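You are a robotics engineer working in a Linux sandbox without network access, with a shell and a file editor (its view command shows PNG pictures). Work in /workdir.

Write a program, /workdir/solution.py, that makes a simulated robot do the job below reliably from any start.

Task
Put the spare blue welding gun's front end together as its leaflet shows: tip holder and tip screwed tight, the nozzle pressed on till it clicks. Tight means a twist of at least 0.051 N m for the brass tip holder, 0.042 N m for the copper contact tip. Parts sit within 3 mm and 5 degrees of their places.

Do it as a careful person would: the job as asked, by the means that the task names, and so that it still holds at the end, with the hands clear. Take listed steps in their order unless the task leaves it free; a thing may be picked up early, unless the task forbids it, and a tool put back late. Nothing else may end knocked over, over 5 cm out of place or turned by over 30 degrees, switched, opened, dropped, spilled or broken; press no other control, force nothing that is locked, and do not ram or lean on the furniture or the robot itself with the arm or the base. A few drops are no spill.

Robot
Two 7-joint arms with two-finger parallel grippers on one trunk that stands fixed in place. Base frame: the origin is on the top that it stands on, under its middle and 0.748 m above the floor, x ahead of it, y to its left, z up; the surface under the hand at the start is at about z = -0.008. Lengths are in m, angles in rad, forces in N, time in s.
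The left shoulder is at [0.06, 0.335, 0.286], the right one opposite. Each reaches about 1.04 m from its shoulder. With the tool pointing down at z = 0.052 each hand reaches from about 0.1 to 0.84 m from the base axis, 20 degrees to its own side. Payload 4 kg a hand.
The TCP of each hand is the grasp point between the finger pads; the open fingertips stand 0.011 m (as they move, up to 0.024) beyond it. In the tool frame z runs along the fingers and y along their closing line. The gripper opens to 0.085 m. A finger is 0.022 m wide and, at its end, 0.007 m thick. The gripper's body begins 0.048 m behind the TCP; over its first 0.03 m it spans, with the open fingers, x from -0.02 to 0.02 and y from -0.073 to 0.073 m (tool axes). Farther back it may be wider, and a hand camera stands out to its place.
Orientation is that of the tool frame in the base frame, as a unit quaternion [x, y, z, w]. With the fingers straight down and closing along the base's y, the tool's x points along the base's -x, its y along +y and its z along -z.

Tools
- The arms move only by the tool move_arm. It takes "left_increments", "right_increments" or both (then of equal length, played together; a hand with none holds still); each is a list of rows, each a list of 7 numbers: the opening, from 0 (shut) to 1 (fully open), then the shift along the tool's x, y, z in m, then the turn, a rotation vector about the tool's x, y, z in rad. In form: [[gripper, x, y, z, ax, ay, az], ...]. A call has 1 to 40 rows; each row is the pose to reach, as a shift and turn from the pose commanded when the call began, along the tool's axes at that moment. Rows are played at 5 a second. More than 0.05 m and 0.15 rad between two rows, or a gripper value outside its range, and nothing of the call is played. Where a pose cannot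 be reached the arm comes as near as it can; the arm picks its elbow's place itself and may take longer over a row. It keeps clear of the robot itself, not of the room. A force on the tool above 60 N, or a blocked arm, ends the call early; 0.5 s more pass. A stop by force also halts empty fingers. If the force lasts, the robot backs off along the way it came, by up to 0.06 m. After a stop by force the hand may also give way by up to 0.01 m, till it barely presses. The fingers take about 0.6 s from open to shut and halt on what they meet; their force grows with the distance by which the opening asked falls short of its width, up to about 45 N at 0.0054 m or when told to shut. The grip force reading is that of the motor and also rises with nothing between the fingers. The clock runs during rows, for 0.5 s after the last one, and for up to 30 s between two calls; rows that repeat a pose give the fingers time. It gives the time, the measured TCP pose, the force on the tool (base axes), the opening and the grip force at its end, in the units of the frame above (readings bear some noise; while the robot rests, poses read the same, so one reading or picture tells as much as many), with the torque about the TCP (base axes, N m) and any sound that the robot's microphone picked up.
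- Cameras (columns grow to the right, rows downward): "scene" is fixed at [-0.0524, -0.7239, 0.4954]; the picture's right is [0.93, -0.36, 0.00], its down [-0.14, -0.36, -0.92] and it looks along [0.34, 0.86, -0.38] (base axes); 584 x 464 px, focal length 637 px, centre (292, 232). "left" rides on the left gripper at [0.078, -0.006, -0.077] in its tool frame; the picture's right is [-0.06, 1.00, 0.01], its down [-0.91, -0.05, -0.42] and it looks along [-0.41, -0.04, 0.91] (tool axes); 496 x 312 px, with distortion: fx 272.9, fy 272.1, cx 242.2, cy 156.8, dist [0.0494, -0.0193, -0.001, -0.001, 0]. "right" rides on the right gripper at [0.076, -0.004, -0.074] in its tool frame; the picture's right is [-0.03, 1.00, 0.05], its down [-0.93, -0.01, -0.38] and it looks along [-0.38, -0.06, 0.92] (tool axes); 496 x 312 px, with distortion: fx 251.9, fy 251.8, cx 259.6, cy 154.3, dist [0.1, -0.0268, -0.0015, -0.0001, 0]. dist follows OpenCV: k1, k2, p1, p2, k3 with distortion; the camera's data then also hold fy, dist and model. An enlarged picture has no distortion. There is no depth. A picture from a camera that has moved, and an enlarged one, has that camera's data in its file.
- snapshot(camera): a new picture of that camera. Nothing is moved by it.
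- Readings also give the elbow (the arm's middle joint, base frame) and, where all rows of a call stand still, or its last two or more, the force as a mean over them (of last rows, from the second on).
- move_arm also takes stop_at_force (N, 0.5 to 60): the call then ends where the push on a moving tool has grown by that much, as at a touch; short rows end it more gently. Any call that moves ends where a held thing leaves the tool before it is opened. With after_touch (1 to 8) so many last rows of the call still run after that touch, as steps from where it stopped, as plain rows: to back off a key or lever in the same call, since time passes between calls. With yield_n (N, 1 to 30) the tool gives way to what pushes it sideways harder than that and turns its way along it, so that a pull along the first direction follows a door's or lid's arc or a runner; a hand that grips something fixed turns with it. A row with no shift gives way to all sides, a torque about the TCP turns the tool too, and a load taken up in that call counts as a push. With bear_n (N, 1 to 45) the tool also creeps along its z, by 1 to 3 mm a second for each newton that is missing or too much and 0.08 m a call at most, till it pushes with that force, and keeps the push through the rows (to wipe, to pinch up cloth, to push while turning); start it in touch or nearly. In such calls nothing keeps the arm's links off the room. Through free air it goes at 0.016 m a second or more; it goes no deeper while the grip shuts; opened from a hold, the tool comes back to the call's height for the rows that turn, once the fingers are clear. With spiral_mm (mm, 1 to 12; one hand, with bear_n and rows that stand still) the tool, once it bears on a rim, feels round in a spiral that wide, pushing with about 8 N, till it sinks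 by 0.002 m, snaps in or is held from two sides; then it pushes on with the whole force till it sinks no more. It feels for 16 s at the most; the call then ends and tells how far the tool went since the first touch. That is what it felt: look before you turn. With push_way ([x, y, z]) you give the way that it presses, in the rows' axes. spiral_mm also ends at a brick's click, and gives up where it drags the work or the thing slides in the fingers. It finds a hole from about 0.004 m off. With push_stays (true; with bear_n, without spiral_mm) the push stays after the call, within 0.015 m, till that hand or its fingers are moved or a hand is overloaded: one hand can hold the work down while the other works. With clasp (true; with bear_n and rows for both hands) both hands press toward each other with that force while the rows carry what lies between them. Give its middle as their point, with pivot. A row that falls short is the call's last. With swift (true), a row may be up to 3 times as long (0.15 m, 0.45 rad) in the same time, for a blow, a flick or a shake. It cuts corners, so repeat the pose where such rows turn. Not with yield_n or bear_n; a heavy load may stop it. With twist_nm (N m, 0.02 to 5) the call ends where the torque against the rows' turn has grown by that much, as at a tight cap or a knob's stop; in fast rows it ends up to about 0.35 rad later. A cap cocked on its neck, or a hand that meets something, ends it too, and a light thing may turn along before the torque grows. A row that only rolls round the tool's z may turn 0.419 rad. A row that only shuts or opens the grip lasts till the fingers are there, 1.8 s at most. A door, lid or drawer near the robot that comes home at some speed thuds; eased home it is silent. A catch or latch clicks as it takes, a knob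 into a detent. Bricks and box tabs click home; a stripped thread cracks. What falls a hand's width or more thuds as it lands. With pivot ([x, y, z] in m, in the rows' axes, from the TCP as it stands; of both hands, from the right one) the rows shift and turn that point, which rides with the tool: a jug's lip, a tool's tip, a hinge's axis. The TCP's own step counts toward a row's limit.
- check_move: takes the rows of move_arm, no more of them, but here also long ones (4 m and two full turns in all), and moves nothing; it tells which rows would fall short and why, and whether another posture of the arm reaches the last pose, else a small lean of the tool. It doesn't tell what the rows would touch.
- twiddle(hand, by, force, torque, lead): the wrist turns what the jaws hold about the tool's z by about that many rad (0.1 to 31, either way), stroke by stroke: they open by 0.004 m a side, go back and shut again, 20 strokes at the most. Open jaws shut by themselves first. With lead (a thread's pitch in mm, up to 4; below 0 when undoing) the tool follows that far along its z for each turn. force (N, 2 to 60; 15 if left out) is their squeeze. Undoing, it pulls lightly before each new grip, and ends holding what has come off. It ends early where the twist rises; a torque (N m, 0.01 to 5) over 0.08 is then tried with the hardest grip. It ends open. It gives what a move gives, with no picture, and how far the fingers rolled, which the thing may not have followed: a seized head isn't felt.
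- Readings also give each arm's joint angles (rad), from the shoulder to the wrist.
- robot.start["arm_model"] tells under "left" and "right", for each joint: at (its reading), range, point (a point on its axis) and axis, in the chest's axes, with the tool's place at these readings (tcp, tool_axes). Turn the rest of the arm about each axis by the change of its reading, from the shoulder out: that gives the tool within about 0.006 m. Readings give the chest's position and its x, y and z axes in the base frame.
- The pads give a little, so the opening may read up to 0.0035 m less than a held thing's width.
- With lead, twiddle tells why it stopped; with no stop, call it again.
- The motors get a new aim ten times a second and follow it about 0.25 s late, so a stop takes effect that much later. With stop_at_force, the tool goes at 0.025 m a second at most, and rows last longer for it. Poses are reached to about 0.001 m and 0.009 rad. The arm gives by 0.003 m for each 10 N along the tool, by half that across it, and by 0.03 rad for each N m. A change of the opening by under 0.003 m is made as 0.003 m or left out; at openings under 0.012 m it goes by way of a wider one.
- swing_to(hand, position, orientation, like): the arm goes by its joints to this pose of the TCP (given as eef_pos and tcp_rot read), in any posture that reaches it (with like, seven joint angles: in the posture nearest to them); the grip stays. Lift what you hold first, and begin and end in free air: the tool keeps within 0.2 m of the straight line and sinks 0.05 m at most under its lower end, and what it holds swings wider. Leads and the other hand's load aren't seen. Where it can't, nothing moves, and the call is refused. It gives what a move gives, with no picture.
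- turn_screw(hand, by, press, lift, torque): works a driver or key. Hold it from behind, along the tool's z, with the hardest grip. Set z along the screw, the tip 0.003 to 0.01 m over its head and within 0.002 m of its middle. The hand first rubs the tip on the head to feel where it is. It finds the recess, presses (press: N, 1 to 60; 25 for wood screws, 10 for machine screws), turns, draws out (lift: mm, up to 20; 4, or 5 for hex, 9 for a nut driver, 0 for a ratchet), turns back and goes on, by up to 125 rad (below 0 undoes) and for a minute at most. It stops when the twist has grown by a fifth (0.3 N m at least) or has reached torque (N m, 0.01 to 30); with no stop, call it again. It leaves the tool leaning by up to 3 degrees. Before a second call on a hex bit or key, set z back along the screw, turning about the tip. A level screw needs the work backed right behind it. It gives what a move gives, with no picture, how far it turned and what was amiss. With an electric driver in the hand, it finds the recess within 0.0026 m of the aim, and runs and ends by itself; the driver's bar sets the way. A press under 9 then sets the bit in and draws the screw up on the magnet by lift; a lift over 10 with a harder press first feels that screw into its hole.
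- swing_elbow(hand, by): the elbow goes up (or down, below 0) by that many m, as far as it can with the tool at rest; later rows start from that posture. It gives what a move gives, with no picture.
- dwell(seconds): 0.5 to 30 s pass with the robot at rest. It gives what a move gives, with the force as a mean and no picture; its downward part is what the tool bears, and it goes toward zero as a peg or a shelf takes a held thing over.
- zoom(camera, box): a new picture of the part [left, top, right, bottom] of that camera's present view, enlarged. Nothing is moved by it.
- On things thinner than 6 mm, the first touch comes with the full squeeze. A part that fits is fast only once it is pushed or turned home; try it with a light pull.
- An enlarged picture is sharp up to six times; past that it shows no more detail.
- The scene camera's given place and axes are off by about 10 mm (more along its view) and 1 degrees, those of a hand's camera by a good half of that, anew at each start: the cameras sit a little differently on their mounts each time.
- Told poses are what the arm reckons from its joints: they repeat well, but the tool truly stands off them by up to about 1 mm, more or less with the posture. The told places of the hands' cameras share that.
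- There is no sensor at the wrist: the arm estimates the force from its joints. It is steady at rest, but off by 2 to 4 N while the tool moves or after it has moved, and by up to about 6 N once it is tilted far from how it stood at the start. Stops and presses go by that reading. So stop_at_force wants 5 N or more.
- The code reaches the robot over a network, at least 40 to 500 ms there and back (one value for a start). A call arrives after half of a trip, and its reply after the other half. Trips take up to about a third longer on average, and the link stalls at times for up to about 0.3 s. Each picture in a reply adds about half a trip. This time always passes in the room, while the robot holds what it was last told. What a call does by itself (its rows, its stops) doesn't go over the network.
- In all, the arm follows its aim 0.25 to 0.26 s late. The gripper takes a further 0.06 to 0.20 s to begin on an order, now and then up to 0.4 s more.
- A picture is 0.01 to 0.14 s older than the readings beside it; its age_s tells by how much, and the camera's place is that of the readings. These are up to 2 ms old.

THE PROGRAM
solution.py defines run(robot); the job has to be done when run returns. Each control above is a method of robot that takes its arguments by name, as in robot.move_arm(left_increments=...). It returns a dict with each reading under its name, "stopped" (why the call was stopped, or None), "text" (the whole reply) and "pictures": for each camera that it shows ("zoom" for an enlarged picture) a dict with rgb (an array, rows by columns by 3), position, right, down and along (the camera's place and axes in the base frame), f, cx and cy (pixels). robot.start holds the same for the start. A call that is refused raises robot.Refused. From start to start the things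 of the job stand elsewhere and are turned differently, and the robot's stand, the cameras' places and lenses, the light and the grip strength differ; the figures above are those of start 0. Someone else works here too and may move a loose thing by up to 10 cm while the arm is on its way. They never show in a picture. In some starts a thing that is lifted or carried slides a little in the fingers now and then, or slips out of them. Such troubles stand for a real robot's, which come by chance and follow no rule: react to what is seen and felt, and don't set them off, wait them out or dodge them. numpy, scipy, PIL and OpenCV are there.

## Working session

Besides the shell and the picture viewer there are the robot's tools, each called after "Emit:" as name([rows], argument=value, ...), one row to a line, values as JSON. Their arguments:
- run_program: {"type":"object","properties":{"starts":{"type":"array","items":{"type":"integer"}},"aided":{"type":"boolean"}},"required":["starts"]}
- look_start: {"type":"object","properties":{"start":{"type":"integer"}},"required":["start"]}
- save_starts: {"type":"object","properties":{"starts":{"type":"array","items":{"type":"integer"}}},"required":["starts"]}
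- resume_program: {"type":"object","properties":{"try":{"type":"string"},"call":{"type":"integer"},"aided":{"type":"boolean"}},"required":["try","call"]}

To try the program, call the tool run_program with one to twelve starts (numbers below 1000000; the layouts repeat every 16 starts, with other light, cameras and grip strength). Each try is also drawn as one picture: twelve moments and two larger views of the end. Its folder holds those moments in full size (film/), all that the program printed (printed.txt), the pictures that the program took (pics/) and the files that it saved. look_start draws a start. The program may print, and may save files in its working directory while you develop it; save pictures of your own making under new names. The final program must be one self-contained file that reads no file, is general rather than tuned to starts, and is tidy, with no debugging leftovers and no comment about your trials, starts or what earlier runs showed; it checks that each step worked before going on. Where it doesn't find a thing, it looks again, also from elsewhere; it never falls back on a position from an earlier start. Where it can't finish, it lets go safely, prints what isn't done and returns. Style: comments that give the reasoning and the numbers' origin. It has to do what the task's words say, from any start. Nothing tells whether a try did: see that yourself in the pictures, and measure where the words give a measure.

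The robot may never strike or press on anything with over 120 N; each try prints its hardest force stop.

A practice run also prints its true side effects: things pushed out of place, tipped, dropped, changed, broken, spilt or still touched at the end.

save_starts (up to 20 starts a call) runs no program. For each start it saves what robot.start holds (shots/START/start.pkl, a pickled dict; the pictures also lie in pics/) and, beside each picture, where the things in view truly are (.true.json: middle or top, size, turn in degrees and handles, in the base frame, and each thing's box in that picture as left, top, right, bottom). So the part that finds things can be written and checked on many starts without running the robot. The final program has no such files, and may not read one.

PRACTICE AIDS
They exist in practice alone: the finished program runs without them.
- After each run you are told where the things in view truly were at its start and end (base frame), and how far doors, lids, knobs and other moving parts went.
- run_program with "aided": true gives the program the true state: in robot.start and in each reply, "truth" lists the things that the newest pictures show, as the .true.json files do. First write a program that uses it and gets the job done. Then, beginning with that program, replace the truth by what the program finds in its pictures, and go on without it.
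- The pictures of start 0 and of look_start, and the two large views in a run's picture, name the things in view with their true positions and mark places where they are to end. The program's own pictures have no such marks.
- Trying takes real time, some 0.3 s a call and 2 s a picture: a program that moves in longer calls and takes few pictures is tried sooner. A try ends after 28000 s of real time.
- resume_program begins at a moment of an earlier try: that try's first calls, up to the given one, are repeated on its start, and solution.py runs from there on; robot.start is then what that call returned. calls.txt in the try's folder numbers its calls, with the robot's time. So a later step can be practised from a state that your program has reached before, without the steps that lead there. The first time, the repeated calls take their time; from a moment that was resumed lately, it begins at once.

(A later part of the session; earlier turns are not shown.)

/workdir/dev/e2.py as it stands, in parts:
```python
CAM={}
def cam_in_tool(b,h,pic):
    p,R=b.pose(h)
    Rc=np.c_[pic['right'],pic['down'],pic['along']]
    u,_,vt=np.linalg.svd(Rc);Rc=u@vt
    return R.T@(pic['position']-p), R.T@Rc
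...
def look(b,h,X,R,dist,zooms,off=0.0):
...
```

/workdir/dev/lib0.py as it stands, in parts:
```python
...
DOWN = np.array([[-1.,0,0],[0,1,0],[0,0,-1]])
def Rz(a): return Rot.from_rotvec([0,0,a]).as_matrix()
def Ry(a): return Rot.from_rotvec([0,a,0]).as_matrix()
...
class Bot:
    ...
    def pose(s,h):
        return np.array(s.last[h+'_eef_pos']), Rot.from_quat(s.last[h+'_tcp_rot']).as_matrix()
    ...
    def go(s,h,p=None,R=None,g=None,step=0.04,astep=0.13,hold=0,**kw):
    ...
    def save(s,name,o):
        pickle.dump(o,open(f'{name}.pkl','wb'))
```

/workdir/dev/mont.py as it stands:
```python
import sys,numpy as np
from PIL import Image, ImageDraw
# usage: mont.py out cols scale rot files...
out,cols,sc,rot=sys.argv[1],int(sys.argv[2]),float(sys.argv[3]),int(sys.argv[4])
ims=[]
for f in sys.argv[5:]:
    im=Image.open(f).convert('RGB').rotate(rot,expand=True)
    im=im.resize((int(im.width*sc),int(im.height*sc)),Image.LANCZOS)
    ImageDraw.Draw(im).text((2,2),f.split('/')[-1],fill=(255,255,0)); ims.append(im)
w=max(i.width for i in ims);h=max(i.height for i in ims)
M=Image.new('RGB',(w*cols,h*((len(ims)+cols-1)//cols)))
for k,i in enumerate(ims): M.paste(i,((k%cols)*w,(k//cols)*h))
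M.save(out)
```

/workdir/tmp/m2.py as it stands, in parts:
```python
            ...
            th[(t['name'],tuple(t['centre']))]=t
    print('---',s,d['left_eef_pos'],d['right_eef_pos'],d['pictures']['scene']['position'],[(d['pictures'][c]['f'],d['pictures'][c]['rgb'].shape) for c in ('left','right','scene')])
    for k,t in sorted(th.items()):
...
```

View /workdir/tmp/a.png

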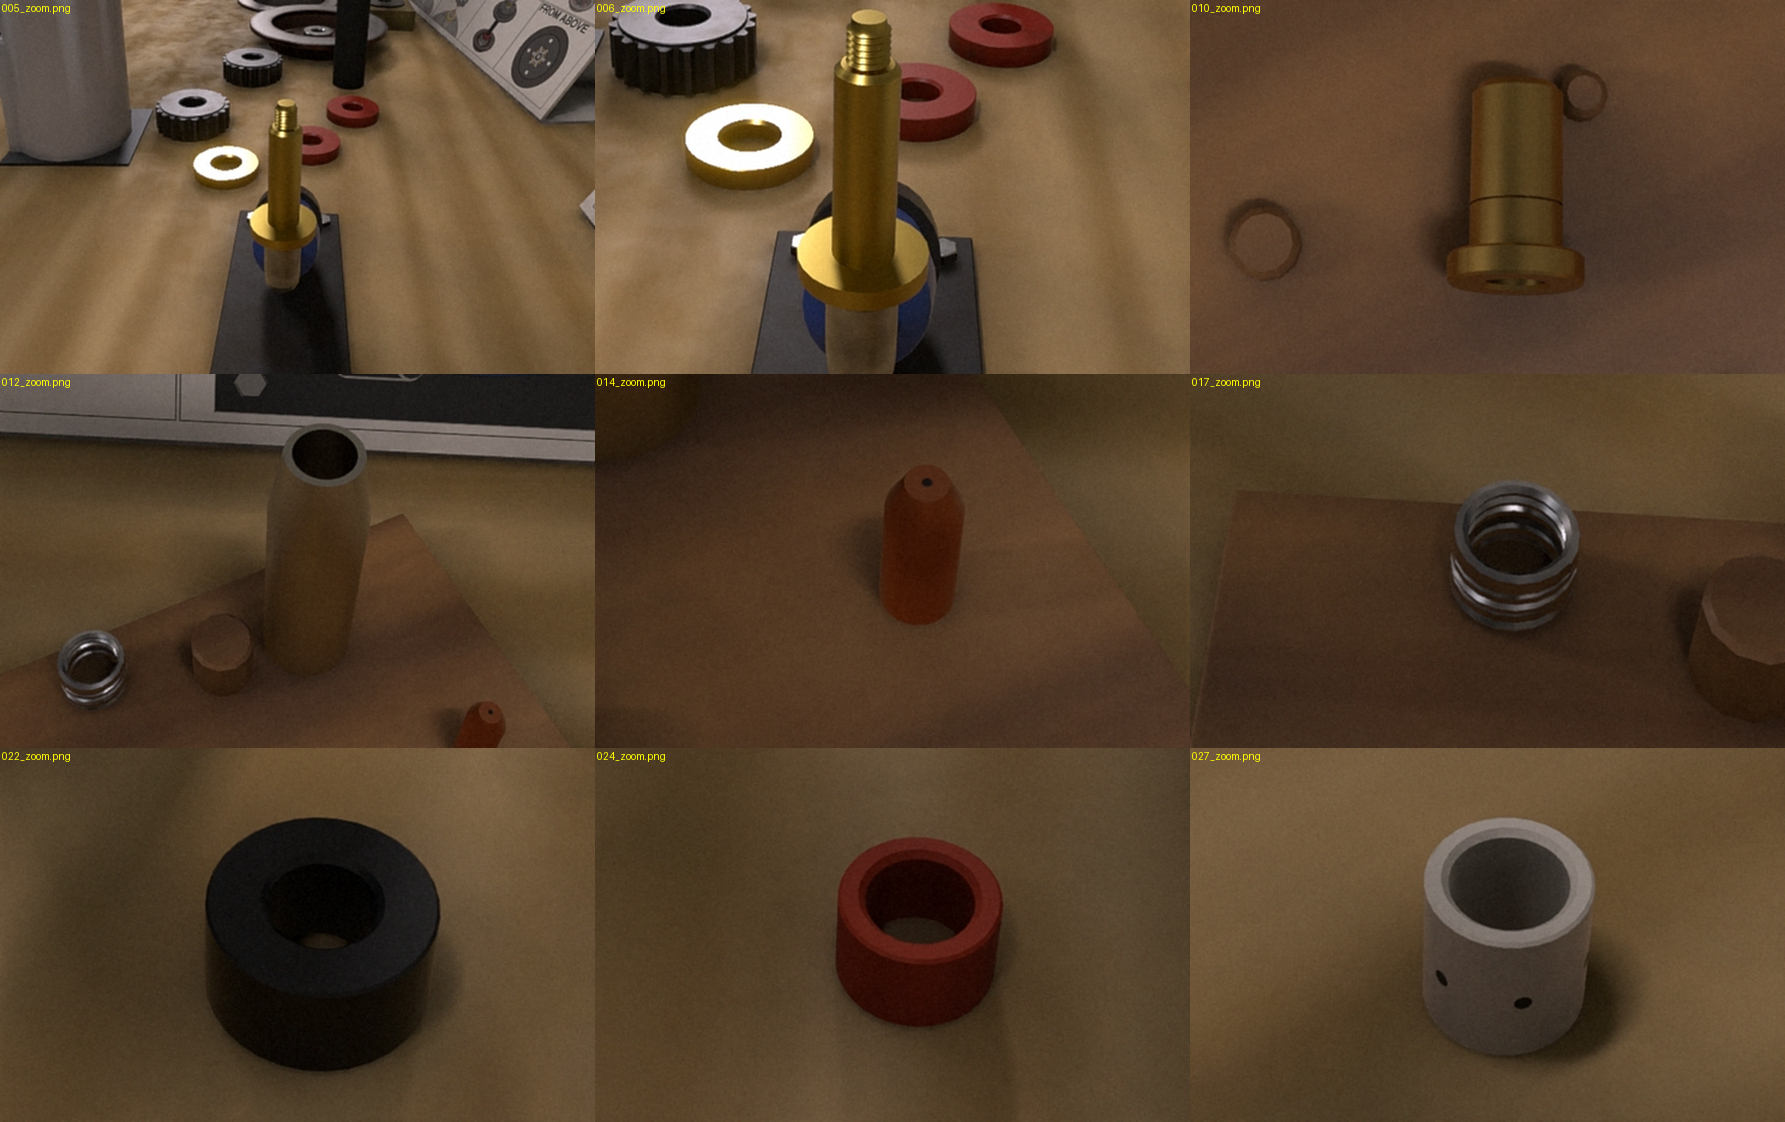

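```bash
cd /workdir && sed -n '1,/^def run/p' dev/e2.py | head -n -1 > dev/lib1.py && cat > dev/e3.py <<'E'
def zz(b,h,box,name):
    o=b.r.zoom(camera=h,box=box); b.save(name,dict(pic=o['pictures']['zoom'],pose=b.pose(h),last={k:v for k,v in b.last.items() if k not in('pictures','text')}))
def run(robot):
    b=Bot(robot)
    for h in('left','right'):
        CAM[h]=(*cam_in_tool(b,h,robot.start['pictures'][h]),robot.start['pictures'][h])
    h='right'
    b.go('left',[0.3,0.25,0.28],Rz(0.8)@DOWN)
    b.go(h,[0.3,-0.1,0.3],DOWN)
    b.go(h,[0.3,-0.1,0.3],Rz(1.57)@DOWN)
    b.go(h,[0.3,-0.08,0.44],Rz(1.57)@Ry(-1.2)@DOWN,hold=3)
    b.go('left',[0.3,0.25,0.28],Rz(0)@DOWN,hold=3)
    zz(b,h,[0,0,496,312],'g0')
    zz(b,h,[100,0,396,186],'g1')
    b.go('left',[0.3,0.25,0.28],Rz(1.5708)@DOWN,hold=3)
    zz(b,h,[0,0,496,312],'g2')
    zz(b,h,[100,0,396,186],'g3')
    b.go('left',[0.3,0.25,0.28],Rz(1.5708)@DOWN,g=0.4,hold=6)
    zz(b,h,[100,0,396,186],'g4')
    b.go('left',[0.3,0.25,0.28],Rz(1.5708)@DOWN,g=0.12,hold=6)
    zz(b,h,[100,0,396,186],'g5')
    zz(b,'left',[0,0,496,312],'g6')
    b.go('left',[0.3,0.45,0.35],DOWN@Rz(-1.5))
    b.go(h,[0.3,-0.1,0.3],Rz(1.57)@DOWN)
    N=np.array([0.237,0.062,0.135])
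    k=0
    for yaw in (0.3,1.8,3.3,4.8):
        o=b.go(h,N+[0,0,0.07],Rz(yaw)@DOWN,hold=3); print(o['right_joint angles'],o['right_eef_pos'],o['right_force'],o['right_moment'])
        zz(b,h,[166,80,331,184],f'n{k:02d}');k+=1
    for yaw,tilt,d in ((4.8,-0.5,0.2),(3.3,-0.5,0.2),(1.8,-0.6,0.15),(1.8,-0.6,0.27),(0.3,-0.4,0.2)):
        look(b,h,N,Rz(yaw)@Ry(tilt)@DOWN,d,[3])
        print(b.last['right_joint angles'],b.last['right_eef_pos'],b.last['right_force'],b.last['right_moment'])
    print(robot.check_move(right_increments=[[1,0,0,0,0,0,1.0],[1,0,0,0,0,0,3.0]]))
    print(robot.check_move(right_increments=[[1,0,0,-0.01,0,0,0]]))
    print(robot.check_move(right_increments=[[1,0.3,0,0,0,0,0]]))
E
cat dev/lib0.py dev/lib1.py dev/e3.py > solution.py
```

```text
(no output)
```

Emit:
run_program(starts=[4])

```text
start 4: the program ran to its end; ended at 56 s after 38 calls; force stops 0; side effects: none; picture: runs/006_start4/film.png
truly, at the start (base frame, m): black heat shield middle [0.121, -0.01, 0.005], turned -160.0 degrees; red insulator middle [0.141, 0.055, 0.004], turned -94.0 degrees; nozzle spring middle [0.346, 0.014, 0.018], turned -98.0 degrees; white gas diffuser middle [0.1, -0.089, 0.008], turned 90.0 degrees; brass tip holder middle [0.293, -0.031, 0.019], turned 89.0 degrees; copper contact tip middle [0.327, -0.086, 0.02], turned -65.0 degrees; gas nozzle middle [0.36, -0.043, 0.051], turned 122.0 degrees; welding gun leaflet middle [0.543, -0.005, 0.138], turned -93.0 degrees; black leg insert middle [0.338, -0.168, 0.007], turned -103.0 degrees; black leg insert middle [0.375, -0.277, 0.007], turned -71.0 degrees; gun parts board middle [0.306, -0.041, 0.013], turned -65.0 degrees; black leg insert middle [0.386, -0.346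, 0.007], turned -66.0 degrees; long steel rib middle [0.247, -0.318, 0.026], turned -89.0 degrees; long steel rib middle [0.215, -0.319, 0.026], turned -89.0 degrees; long steel rib middle [0.183, -0.319, 0.026], turned -89.0 degrees; hand guard middle [0.262, 0.31, 0.003], turned -93.0 degrees
truly, at the end (base frame, m): nozzle spring middle [0.346, 0.014, 0.018], turned -98.0 degrees; white gas diffuser middle [0.1, -0.089, 0.008], turned 90.0 degrees; brass tip holder middle [0.293, -0.031, 0.019], turned 89.0 degrees; copper contact tip middle [0.327, -0.086, 0.02], turned -65.0 degrees; gas nozzle middle [0.36, -0.043, 0.051], turned 122.0 degrees; gun parts board middle [0.306, -0.041, 0.013], turned -65.0 degrees; dumbbell grip middle [0.314, 0.458, 0.052], turned -99.0 degrees; thick brass washer middle [0.193, 0.274, 0.002], turned -93.0 degrees; hand guard middle [0.262, 0.31, 0.003], turned -93.0 degrees; timing sprocket middle [0.208, 0.472, 0.01], turned -43.0 degrees; hand guard middle [0.308, 0.376, 0.003], turned -128.0 degrees; black leg insert middle [0.338, -0.168, 0.007], turned -103.0 degrees; rusty dumbbell disc middle [0.29, 0.594, 0.012], turned -44.0 degrees; welding gun leaflet middle [0.543, -0.005, 0.138], turned -93.0 degrees; timing sprocket middle [0.158, 0.352, 0.01], turned -102.0 degrees; dumbbell leaflet middle [0.571, 0.591, 0.138], turned -85.0 degrees
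[0.398, 0.761, -1.309, 1.695, 0.77, 1.299, 1.58] [0.2367, 0.0622, 0.2053] [-0.9, -1.2, 1.8] [0.14, -0.16, 0.1]
[0.375, 1.009, -1.62, 1.688, 1.002, 1.55, 2.871] [0.2369, 0.0615, 0.2046] [-1.1, 0.8, 0.3] [-0.23, -0.08, -0.07]
[0.517, 1.396, -2.084, 1.691, 1.304, 2.049, 3.061] [0.2369, 0.0616, 0.2043] [-1.0, 0.5, 1.0] [-0.05, -0.26, -0.11]
[0.52, 1.395, -2.082, 1.693, 1.302, 2.049, 3.065] [0.2356, 0.0616, 0.2045] [-1.5, 0.7, 1.5] [-0.14, -0.29, 0.02]
tcp [0.245 0.095 0.252]
[0.52, 1.395, -2.082, 1.696, 1.3, 2.049, 3.06] [0.2346, 0.0606, 0.2047] [-0.9, 0.2, 0.7] [-0.03, -0.14, 0.01]
tcp [0.27  0.057 0.252]
[0.515, 1.395, -2.087, 1.709, 1.3, 2.044, 3.061] [0.2335, 0.0598, 0.2046] [-2.6, -0.1, 1.2] [-0.15, -0.39, 0.02]
tcp [0.23  0.055 0.216]
[0.12, 1.501, -2.224, 2.154, 1.438, 1.55, 2.602] [0.23, 0.0552, 0.2165] [-1.6, 0.6, -1.9] [-0.11, -0.18, -0.33]
tcp [ 0.246 -0.036  0.292]
[-0.084, 1.398, -2.485, 2.121, 1.136, 1.653, 2.688] [0.2456, -0.0361, 0.2915] [-1.2, 0.2, 0.2] [-0.08, -0.08, -0.17]
tcp [0.214 0.066 0.254]
[0.539, 0.773, -1.597, 1.85, 1.148, 1.576, 1.089] [0.2147, 0.0664, 0.2545] [-2.6, -0.3, -1.2] [-0.04, -0.37, -0.07]
{'stopped': None, 'text': 'every row is in reach', 'every row is in reach': '', 'pictures': {}}
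{'stopped': None, 'text': 'every row is in reach', 'every row is in reach': '', 'pictures': {}}
{'stopped': None, 'text': "right hand would fall short: row 1 (row 1: the arm would meet the robot's body; short by 0.176 m and 0.0 rad; no clear posture reaches the last pose from here; it does with the tool turned by [0.209, -0.122, 0.07] rad about the base axes)", 'right hand would fall short': "row 1 (row 1: the arm would meet the robot's body; short by 0.176 m and 0.0 rad; no clear posture reaches the last pose from here; it does with the tool turned by [0.209, -0.122, 0.07] rad about the base axes)", 'pictures': {}}
```

```bash
cd /workdir; R=$(ls -d runs/* | tail -1); cat $R/printed.txt; python3 dev/mont.py tmp/a.png 4 1 180 $R/pics/*zoom.png
```

```text
[0.398, 0.761, -1.309, 1.695, 0.77, 1.299, 1.58] [0.2367, 0.0622, 0.2053] [-0.9, -1.2, 1.8] [0.14, -0.16, 0.1]
[0.375, 1.009, -1.62, 1.688, 1.002, 1.55, 2.871] [0.2369, 0.0615, 0.2046] [-1.1, 0.8, 0.3] [-0.23, -0.08, -0.07]
[0.517, 1.396, -2.084, 1.691, 1.304, 2.049, 3.061] [0.2369, 0.0616, 0.2043] [-1.0, 0.5, 1.0] [-0.05, -0.26, -0.11]
[0.52, 1.395, -2.082, 1.693, 1.302, 2.049, 3.065] [0.2356, 0.0616, 0.2045] [-1.5, 0.7, 1.5] [-0.14, -0.29, 0.02]
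tcp [0.245 0.095 0.252]
[0.52, 1.395, -2.082, 1.696, 1.3, 2.049, 3.06] [0.2346, 0.0606, 0.2047] [-0.9, 0.2, 0.7] [-0.03, -0.14, 0.01]
tcp [0.27  0.057 0.252]
[0.515, 1.395, -2.087, 1.709, 1.3, 2.044, 3.061] [0.2335, 0.0598, 0.2046] [-2.6, -0.1, 1.2] [-0.15, -0.39, 0.02]
tcp [0.23  0.055 0.216]
[0.12, 1.501, -2.224, 2.154, 1.438, 1.55, 2.602] [0.23, 0.0552, 0.2165] [-1.6, 0.6, -1.9] [-0.11, -0.18, -0.33]
tcp [ 0.246 -0.036  0.292]
[-0.084, 1.398, -2.485, 2.121, 1.136, 1.653, 2.688] [0.2456, -0.0361, 0.2915] [-1.2, 0.2, 0.2] [-0.08, -0.08, -0.17]
tcp [0.214 0.066 0.254]
[0.539, 0.773, -1.597, 1.85, 1.148, 1.576, 1.089] [0.2147, 0.0664, 0.2545] [-2.6, -0.3, -1.2] [-0.04, -0.37, -0.07]
{'stopped': None, 'text': 'every row is in reach', 'every row is in reach': '', 'pictures': {}}
{'stopped': None, 'text': 'every row is in reach', 'every row is in reach': '', 'pictures': {}}
{'stopped': None, 'text': "right hand would fall short: row 1 (row 1: the arm would meet the robot's body; short by 0.176 m and 0.0 rad; no clear posture reaches the last pose from here; it does with the tool turned by [0.209, -0.122, 0.07] rad about the base axes)", 'right hand would fall short': "row 1 (row 1: the arm would meet the robot's body; short by 0.176 m and 0.0 rad; no clear posture reaches the last pose from here; it does with the tool turned by [0.209, -0.122, 0.07] rad about the base axes)", 'pictures': {}}
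```

View /workdir/tmp/a.png

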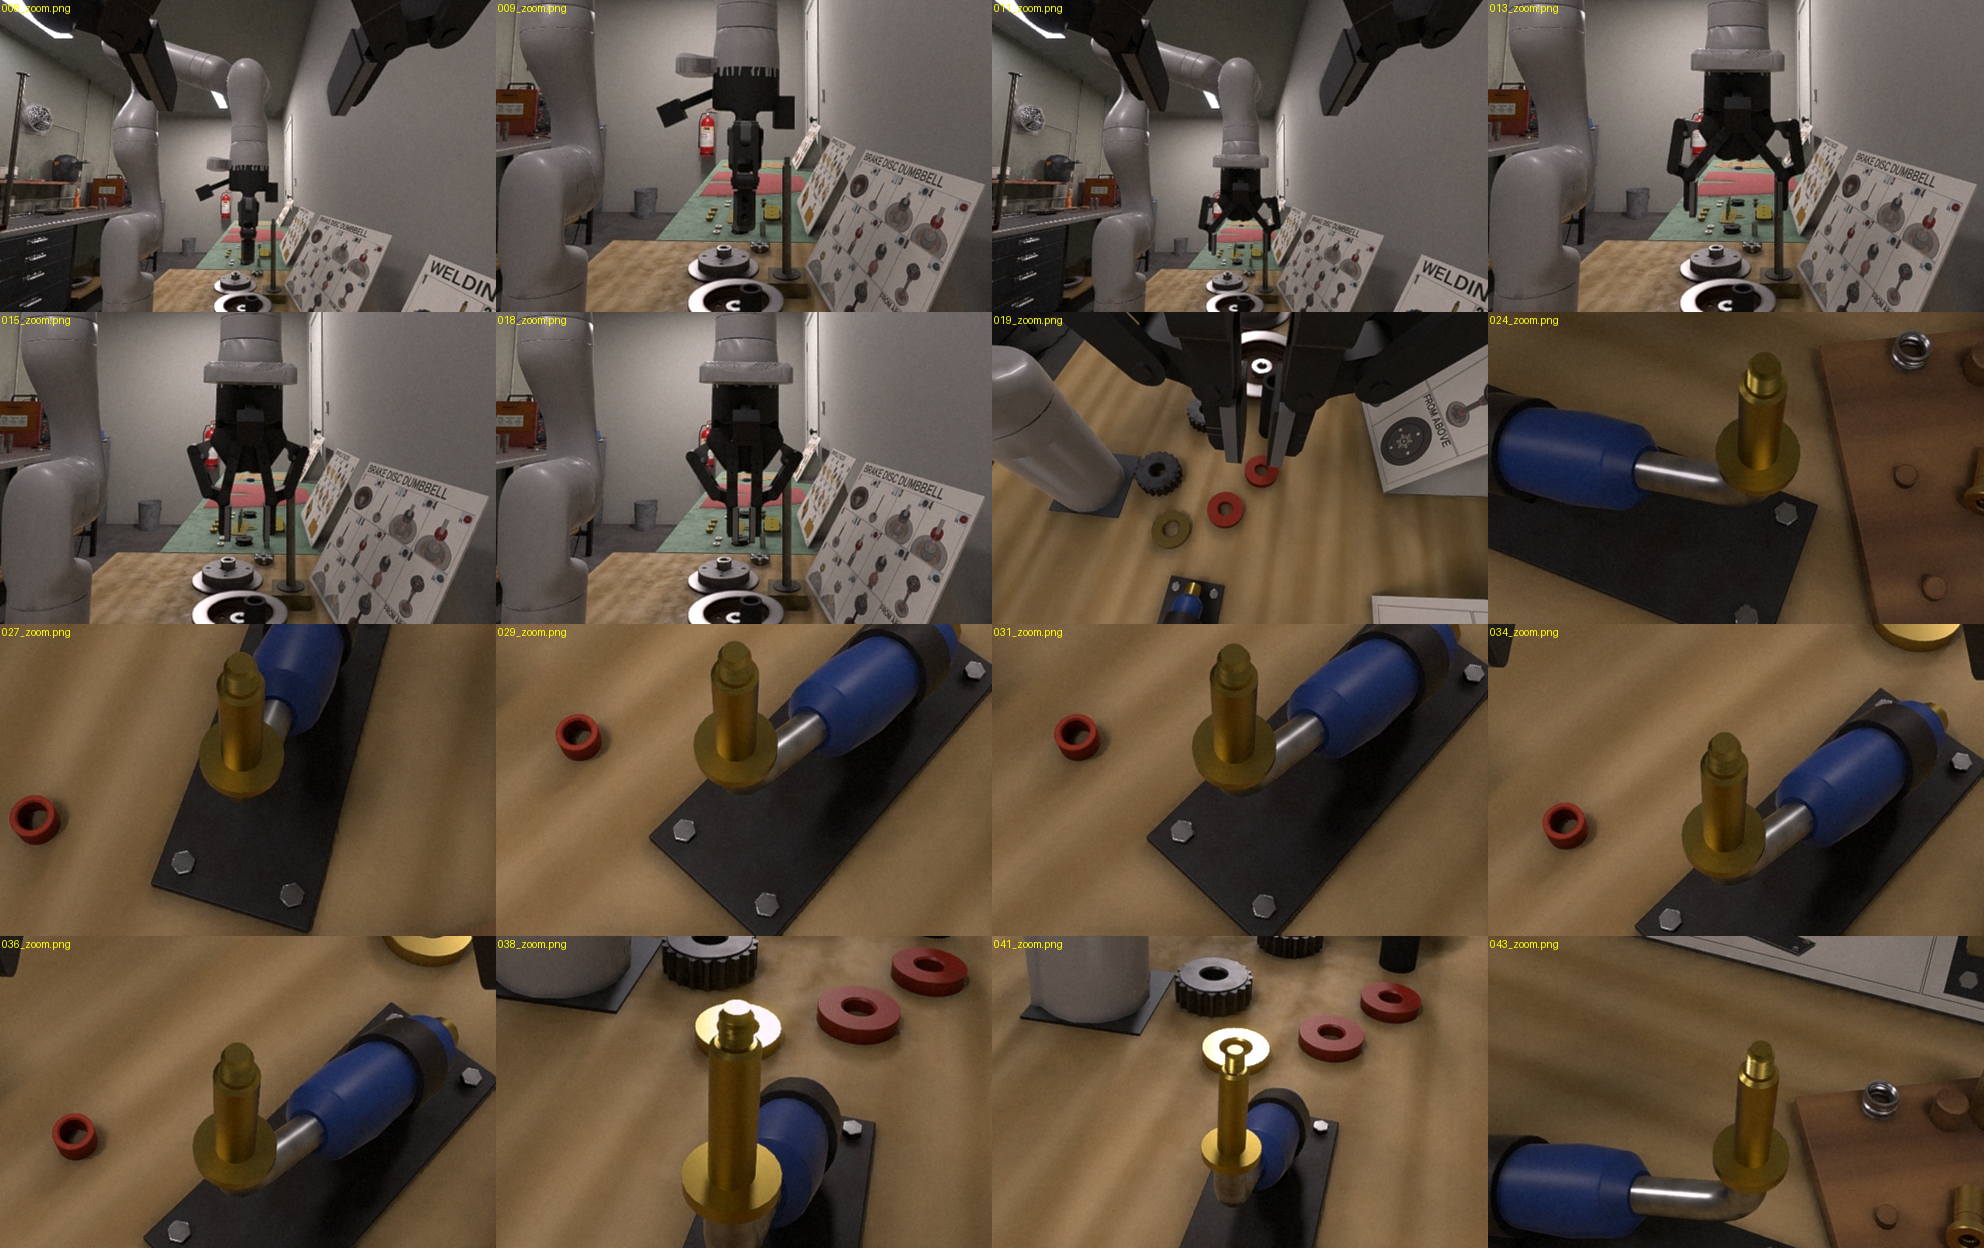

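```bash
cd /workdir && cat > tmp/grip.py <<'E'
import pickle,numpy as np,cv2
from scipy.spatial.transform import Rotation as Rot
out=[]
for n,ax,off in (('g1',0,0),('g3',1,0),('g4',1,0),('g5',1,0)):
    d=pickle.load(open(f'runs/006_start4/{n}.pkl','rb'));pic=d['pic']
    p=np.array(d['last']['left_eef_pos']);R=Rot.from_quat(d['last']['left_tcp_rot']).as_matrix()
    print(d['last']['left_width'])
    S=2.2
    a=np.arange(-80,130 if ax==0 else 80,1/S)/1000; z=np.arange(-200,40,1/S)/1000
    A,Z=np.meshgrid(a,z)
    X=p+A[...,None]*R[:,ax]+Z[...,None]*R[:,2]-pic['position']
    w=X@pic['along'];u=pic['cx']+pic['f']*(X@pic['right'])/w;v=pic['cy']+pic['f']*(X@pic['down'])/w
    im=cv2.remap((255*(pic['rgb']/255.)**0.6).astype(np.uint8),u.astype('f4'),v.astype('f4'),cv2.INTER_CUBIC)
    for t in range(-80,130,20):
        x=int((t+80)*S); 
        if x<im.shape[1]: im[::4,x]=(255,255,0); cv2.putText(im,str(t),(x,10),0,0.35,(255,0,0))
    for t in range(-200,40,20):
        y=int((t+200)*S); im[y,::4]=(255,255,0); cv2.putText(im,str(t),(0,y),0,0.35,(255,0,0))
    out.append(im)
cv2.imwrite('tmp/a.png',np.hstack(out)[...,::-1])
E
python3 tmp/grip.py
```

```text
0.0853
0.0853
0.0344
0.0104
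```

View /workdir/tmp/a.png

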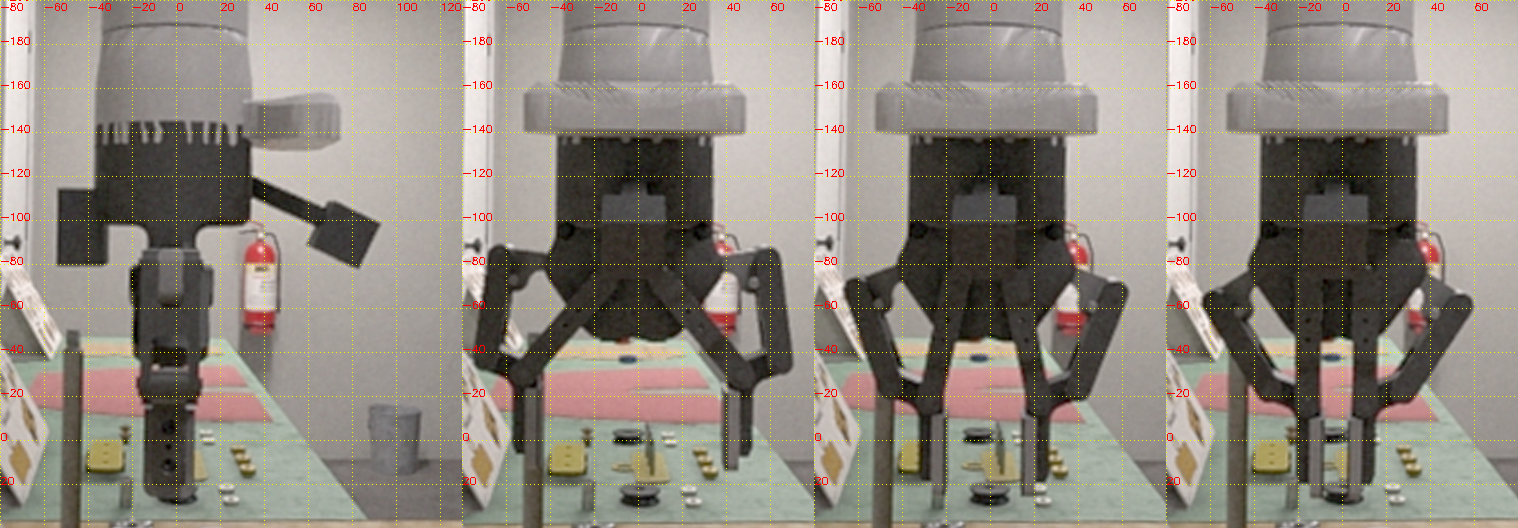

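```bash
cd /workdir
cat > dev/vis0.py <<'E'
import numpy as np, cv2, pickle
from scipy.spatial.transform import Rotation
from scipy.optimize import least_squares
MM=1e-3
UP=np.array([0,0,1.])
def unit(v): return v/np.linalg.norm(v,axis=-1,keepdims=True)
def turn(v): return Rotation.from_rotvec(v).as_matrix()
def frame_round(axis):
    x=unit(np.cross([0,1.,0] if abs(axis[2])>0.9 else UP,axis))
    return np.c_[x,np.cross(axis,x),axis]
def sample(img,uv):
    uv=np.asarray(uv,np.float32); sh=uv.shape[:-1]
    flat=uv.reshape(-1,2); n=len(flat); pad=(-n)%1024
    flat=np.vstack([flat,np.zeros((pad,2),np.float32)]).reshape(-1,1024,2)
    o=cv2.remap(img,flat,None,cv2.INTER_LINEAR,borderMode=cv2.BORDER_CONSTANT)
    return o.reshape(-1,*img.shape[2:])[:n].reshape(*sh,*img.shape[2:])
class View:
    def __init__(s,pic,err):
        s.rgb=pic['rgb']; s.f=pic['f']; s.c=np.array([pic['cx'],pic['cy']])
        u,_,vt=np.linalg.svd(np.c_[pic['right'],pic['down'],pic['along']])
        s.told=(np.array(pic['position']),u@vt); s.correct(err)
        im=s.rgb.astype('f4')@np.array([[1/3,1/3,1/3],[1,-1,0],[.5,.5,-1]],'f4').T
        im=cv2.GaussianBlur(im,(0,0),1.0)
        gx=cv2.Sobel(im,-1,1,0)/8; gy=cv2.Sobel(im,-1,0,1)/8
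        s.noise=1.48*np.median(np.abs(np.concatenate([gx,gy])),axis=(0,1))
        s.gx=gx/s.noise; s.gy=gy/s.noise
    def correct(s,err):
        p,R=s.told; s.p=p+R@err[:3]; s.R=R@turn(err[3:6]); 
        s.ff=s.f*(1+(err[6] if len(err)>6 else 0))
    def project(s,X):
        d=(X-s.p)@s.R
        return s.c+s.ff*d[...,:2]/d[...,2:]
    def ray(s,uv):
        uv=np.asarray(uv,float)
        return unit(np.concatenate([(uv-s.c)/s.ff,np.ones(uv.shape[:-1]+(1,))],-1)@s.R.T)
    def outline(s,P,T):
        uv=s.project(P); t=unit(s.project(P+1e-4*T)-uv)
        return uv,np.c_[-t[:,1],t[:,0]]
    def nearest_edges(s,uv,n,reach):
        k=np.arange(-np.ceil(reach)-1,np.ceil(reach)+1.1,0.5)
        q=uv[:,None]+k[None,:,None]*n[:,None]
        gx,gy=sample(s.gx,q),sample(s.gy,q)
        across=np.linalg.norm(gx*n[:,None,:1]+gy*n[:,None,1:],axis=2)
        along=np.linalg.norm(gy*n[:,None,:1]-gx*n[:,None,1:],axis=2)
        mid=across[:,2:-2]
        peak=(mid>=across[:,1:-3])&(mid>across[:,3:-1])&(mid>4)&(mid>1.5*along[:,2:-2])
        merit=peak*np.sqrt(mid)*np.exp(-(k[2:-2]/reach)**2)
        j=merit.argmax(1)+2; i=np.arange(len(uv))
        a,b,c=across[i,j-2],across[i,j],across[i,j+2]
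        off=k[j]+np.clip(0.5*(c-a)/np.maximum(2*b-a-c,1e-6),-0.5,0.5)
        w=(merit.max(1)>0)*np.minimum(b/15,1)
        return uv+off[:,None]*n,w
class Solid:
    def __init__(s,outer,inner=None):
        s.outer=np.array(outer,float)*MM; s.inner=None if inner is None else np.array(inner,float)*MM
    def hidden(s,P,eye):
        d=unit(eye-P); t=np.r_[np.arange(0.3,4,0.3),np.arange(4,60,1.)]*MM
        Q=P[:,None]+t[None,:,None]*d[:,None]
        r=np.hypot(Q[...,0],Q[...,1]); z=Q[...,2]; e=0.03*MM
        ins=(r<np.interp(z,s.outer[:,1],s.outer[:,0],left=0,right=0)-e)&(z>s.outer[0,1]+e)&(z<s.outer[-1,1]-e)
        if s.inner is not None: ins&=r>np.interp(z,s.inner[:,1],s.inner[:,0],left=0,right=0)+e
        return ins.any(1)
    def marks(s,eye,step=0.7*MM):
        """(vertex a, vertex b, share, angle or side)"""
        V=s.outer if s.inner is None else np.vstack([s.outer,s.inner]); M=[]
        for i,(r,z) in enumerate(V):
            n=int(2*np.pi*r/step)
            M+=[(i,i,0,a) for a in np.arange(n)*2*np.pi/max(n,1)]
        for i in range(len(s.outer)-1):
            dz=V[i+1,1]-V[i,1]
            if dz>1.5*MM:
                n=int(dz/step)
                M+=[(i,i+1,(k+.5)/n,sd) for k in range(n) for sd in(-1,1)]
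        M=np.array(M); P,T=s.points(M,eye)
        return M[~s.hidden(P,eye)&np.isfinite(P).all(1)]
    def points(s,M,eye):
        V=s.outer if s.inner is None else np.vstack([s.outer,s.inner])
        A,B=V[M[:,0].astype(int)],V[M[:,1].astype(int)]; side=M[:,0]!=M[:,1]
        r,z=(A+(B-A)*M[:,2:3]).T; k=(B-A)[:,0]/np.maximum((B-A)[:,1],1e-9)
        c=(r+k*(eye[2]-z))/np.hypot(*eye[:2])
        with np.errstate(invalid='ignore'):
            a=np.where(side,np.arctan2(eye[1],eye[0])+M[:,3]*np.arccos(c),M[:,3])
        co,si=np.cos(a),np.sin(a)
        return np.c_[r*co,r*si,z],np.where(side[:,None],np.c_[k*co,k*si,np.ones_like(k)],np.c_[-si,co,0*k])
def edges(solid,view,foot,axis,scale,M=None):
    F=frame_round(axis); eye=(view.p-foot)@F/scale
    if M is None: M=solid.marks(eye)
    P,T=solid.points(M,eye)
    return foot+scale*P@F.T,T@F.T,M
def overlay(view,P,sc=2,gamma=0.7,q=None):
    im=cv2.resize((255*(view.rgb/255.)**gamma).astype('u1'),None,fx=sc,fy=sc,interpolation=cv2.INTER_CUBIC)
    for pts,col in((view.project(P),(0,255,255)),(q,(255,0,255))):
        if pts is None: continue
        for u,v in (pts+.5)*sc:
            if 0<=u<im.shape[1] and 0<=v<im.shape[0]: im[int(v),int(u)]=col
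    return im
E
cat > tmp/neck0.py <<'E'
import sys; sys.path.insert(0,'dev')
from vis0 import *
fs=[f'runs/006_start4/{n}.pkl' for n in 'n00 n01 n02 v03 v04 v05'.split()]+['runs/004_start4/v02.pkl']
V=[View(pickle.load(open(f,'rb'))['pic'],np.zeros(6)) for f in fs]
print([v.noise for v in V][:2])
top=np.array([(1764-1488,363-312),(240,665-624),(735-496,655-624),(736-496,1008-936),(1235-992,1049-936),(1761-1488,1050-936),((869-595)/1.2,18/1.2)])
fl=np.array([(1758-1488,452-312),(241,759-624),(735-496,748-624),(732-496,1176-936),(1231-992,1149-936),(1751-1488,1156-936),((863-595)/1.2,252/1.2)])
top=[495,311]-top; fl=[495,311]-fl
def res(x):
    r=[]
    for v,a,b in zip(V,top,fl):
        v.correct(x[:6]); r+=[*(v.project(x[6:9])-a),*(v.project(x[6:9]-UP*x[9])-b)]
    return np.r_[r,x[:3]/0.005,x[3:6]/0.01]
o=least_squares(res,np.r_[np.zeros(6),.237,.062,.15,.05],x_scale=1e-3); print(o.x.round(4),o.fun.round(1))
x=np.r_[o.x[:8],o.x[8]-o.x[9]]/MM
def neck(p): 
    fr,ft,sr,sl,ch,tr,tl,tc=p
    return Solid([(fr,-ft),(fr,0),(sr,0.001),(sr,sl-ch),(sr-ch,sl),(tr,sl+.001),(tr,tl-tc),(tr-tc,tl)])
x=np.r_[x,12.5,4,5.6,o.x[9]/MM-10,1,3.7,o.x[9]/MM,0.8]
for reach in (10,8,5,4,3,2,2,2):
    D=[]
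    for v in V:
        v.correct(x[:6]*MM); P,T,M=edges(neck(x[9:]),v,x[6:9]*MM,UP,1); uv,n=v.outline(P,T); q,w=v.nearest_edges(uv,n,reach); D.append((M,n,q,w))
    def res(x):
        r=[]
        for v,(M,n,q,w) in zip(V,D):
            v.correct(x[:6]*MM); P,T,M=edges(neck(x[9:]),v,x[6:9]*MM,UP,1,M); r.append(((v.project(P)-q)*n).sum(1)*w)
        return np.concatenate(r+[x[:3]/5,x[3:6]/10])
    o=least_squares(res,x,loss='cauchy',f_scale=reach/4); x=o.x; print(x.round(2),np.median(np.abs(o.fun[o.fun!=0])).round(2))
ims=[]
for v in V:
    P=edges(neck(x[9:]),v,x[6:9]*MM,UP,1)[0]; im=overlay(v,P,3); u=int(v.project(P)[:,0].mean()*3); ims.append(im[::-1,::-1][:,1488-u-170:1488-u+170])
cv2.imwrite('tmp/a.png',np.hstack([ims[i] for i in(0,1,3,5,6)])[...,::-1])
E
python3 tmp/neck0.py
```

```text
[array([0.62068444, 0.35316142, 0.3636932 ], dtype=float32), array([0.6189593 , 0.33212936, 0.31873235], dtype=float32)]
[ 0.0034  0.0007 -0.0187 -0.0136 -0.0054  0.0075  0.2326  0.0573  0.1592
  0.0488] [-0.3 -0.6  1.  -1.7 -0.5 -0.5 -0.3  2.4  2.2  0.   0.9  0.8 -0.5 -0.5
  1.4 -0.6  0.1 -1.6  0.4  0.4  0.4  0.   0.9  0.6 -2.6  1.7 -1.8 -0.5
  0.7  0.1 -3.7 -1.4 -0.5  0.7]
[ 4.0800e+00 -3.5000e-01 -2.1920e+01 -1.0940e+01 -6.4400e+00  1.0350e+01
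  2.3193e+02  5.7510e+01  1.0762e+02  1.2710e+01  3.2500e+00  5.9200e+00
  3.9700e+01  2.0000e-01  3.6500e+00  4.9660e+01  2.3000e-01] 0.85
[ 4.1500e+00 -3.7000e-01 -2.2030e+01 -1.0590e+01 -6.4700e+00  1.0920e+01
  2.3184e+02  5.7540e+01  1.0762e+02  1.2690e+01  3.5600e+00  5.9600e+00
  3.9540e+01  3.0000e-02  3.6100e+00  4.9480e+01  1.7000e-01] 0.64
[ 4.1500e+00 -6.0000e-01 -2.1970e+01 -1.0580e+01 -6.5700e+00  1.1580e+01
  2.3188e+02  5.7500e+01  1.0752e+02  1.2650e+01  3.8000e+00  5.9900e+00
  3.9260e+01 -2.0000e-02  3.6400e+00  4.9340e+01  2.7000e-01] 0.51
[ 4.1200e+00 -6.8000e-01 -2.1870e+01 -1.0480e+01 -6.5900e+00  1.1690e+01
  2.3196e+02  5.7460e+01  1.0752e+02  1.2610e+01  3.9200e+00  5.9900e+00
  3.9160e+01 -2.0000e-02  3.6800e+00  4.9280e+01  4.1000e-01] 0.47
[ 4.0800e+00 -7.5000e-01 -2.1690e+01 -1.0690e+01 -6.5300e+00  1.1770e+01
  2.3201e+02  5.7440e+01  1.0760e+02  1.2590e+01  3.9500e+00  5.9900e+00
  3.9060e+01 -2.0000e-02  3.8100e+00  4.9200e+01  6.4000e-01] 0.41
[ 3.9900e+00 -6.8000e-01 -2.1370e+01 -1.0920e+01 -6.2200e+00  1.1520e+01
  2.3208e+02  5.7430e+01  1.0794e+02  1.2550e+01  3.9800e+00  5.9800e+00
  3.8900e+01 -2.0000e-02  3.8900e+00  4.9060e+01  8.2000e-01] 0.32
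[ 3.9700e+00 -6.7000e-01 -2.1270e+01 -1.1050e+01 -6.1900e+00  1.1430e+01
  2.3210e+02  5.7420e+01  1.0806e+02  1.2540e+01  3.9700e+00  5.9700e+00
  3.8840e+01 -2.0000e-02  3.9300e+00  4.9000e+01  8.9000e-01] 0.3
[ 3.9600e+00 -6.6000e-01 -2.1240e+01 -1.1070e+01 -6.1600e+00  1.1390e+01
  2.3211e+02  5.7420e+01  1.0810e+02  1.2540e+01  3.9800e+00  5.9700e+00
  3.8830e+01 -2.0000e-02  3.9400e+00  4.8960e+01  9.2000e-01] 0.3
```

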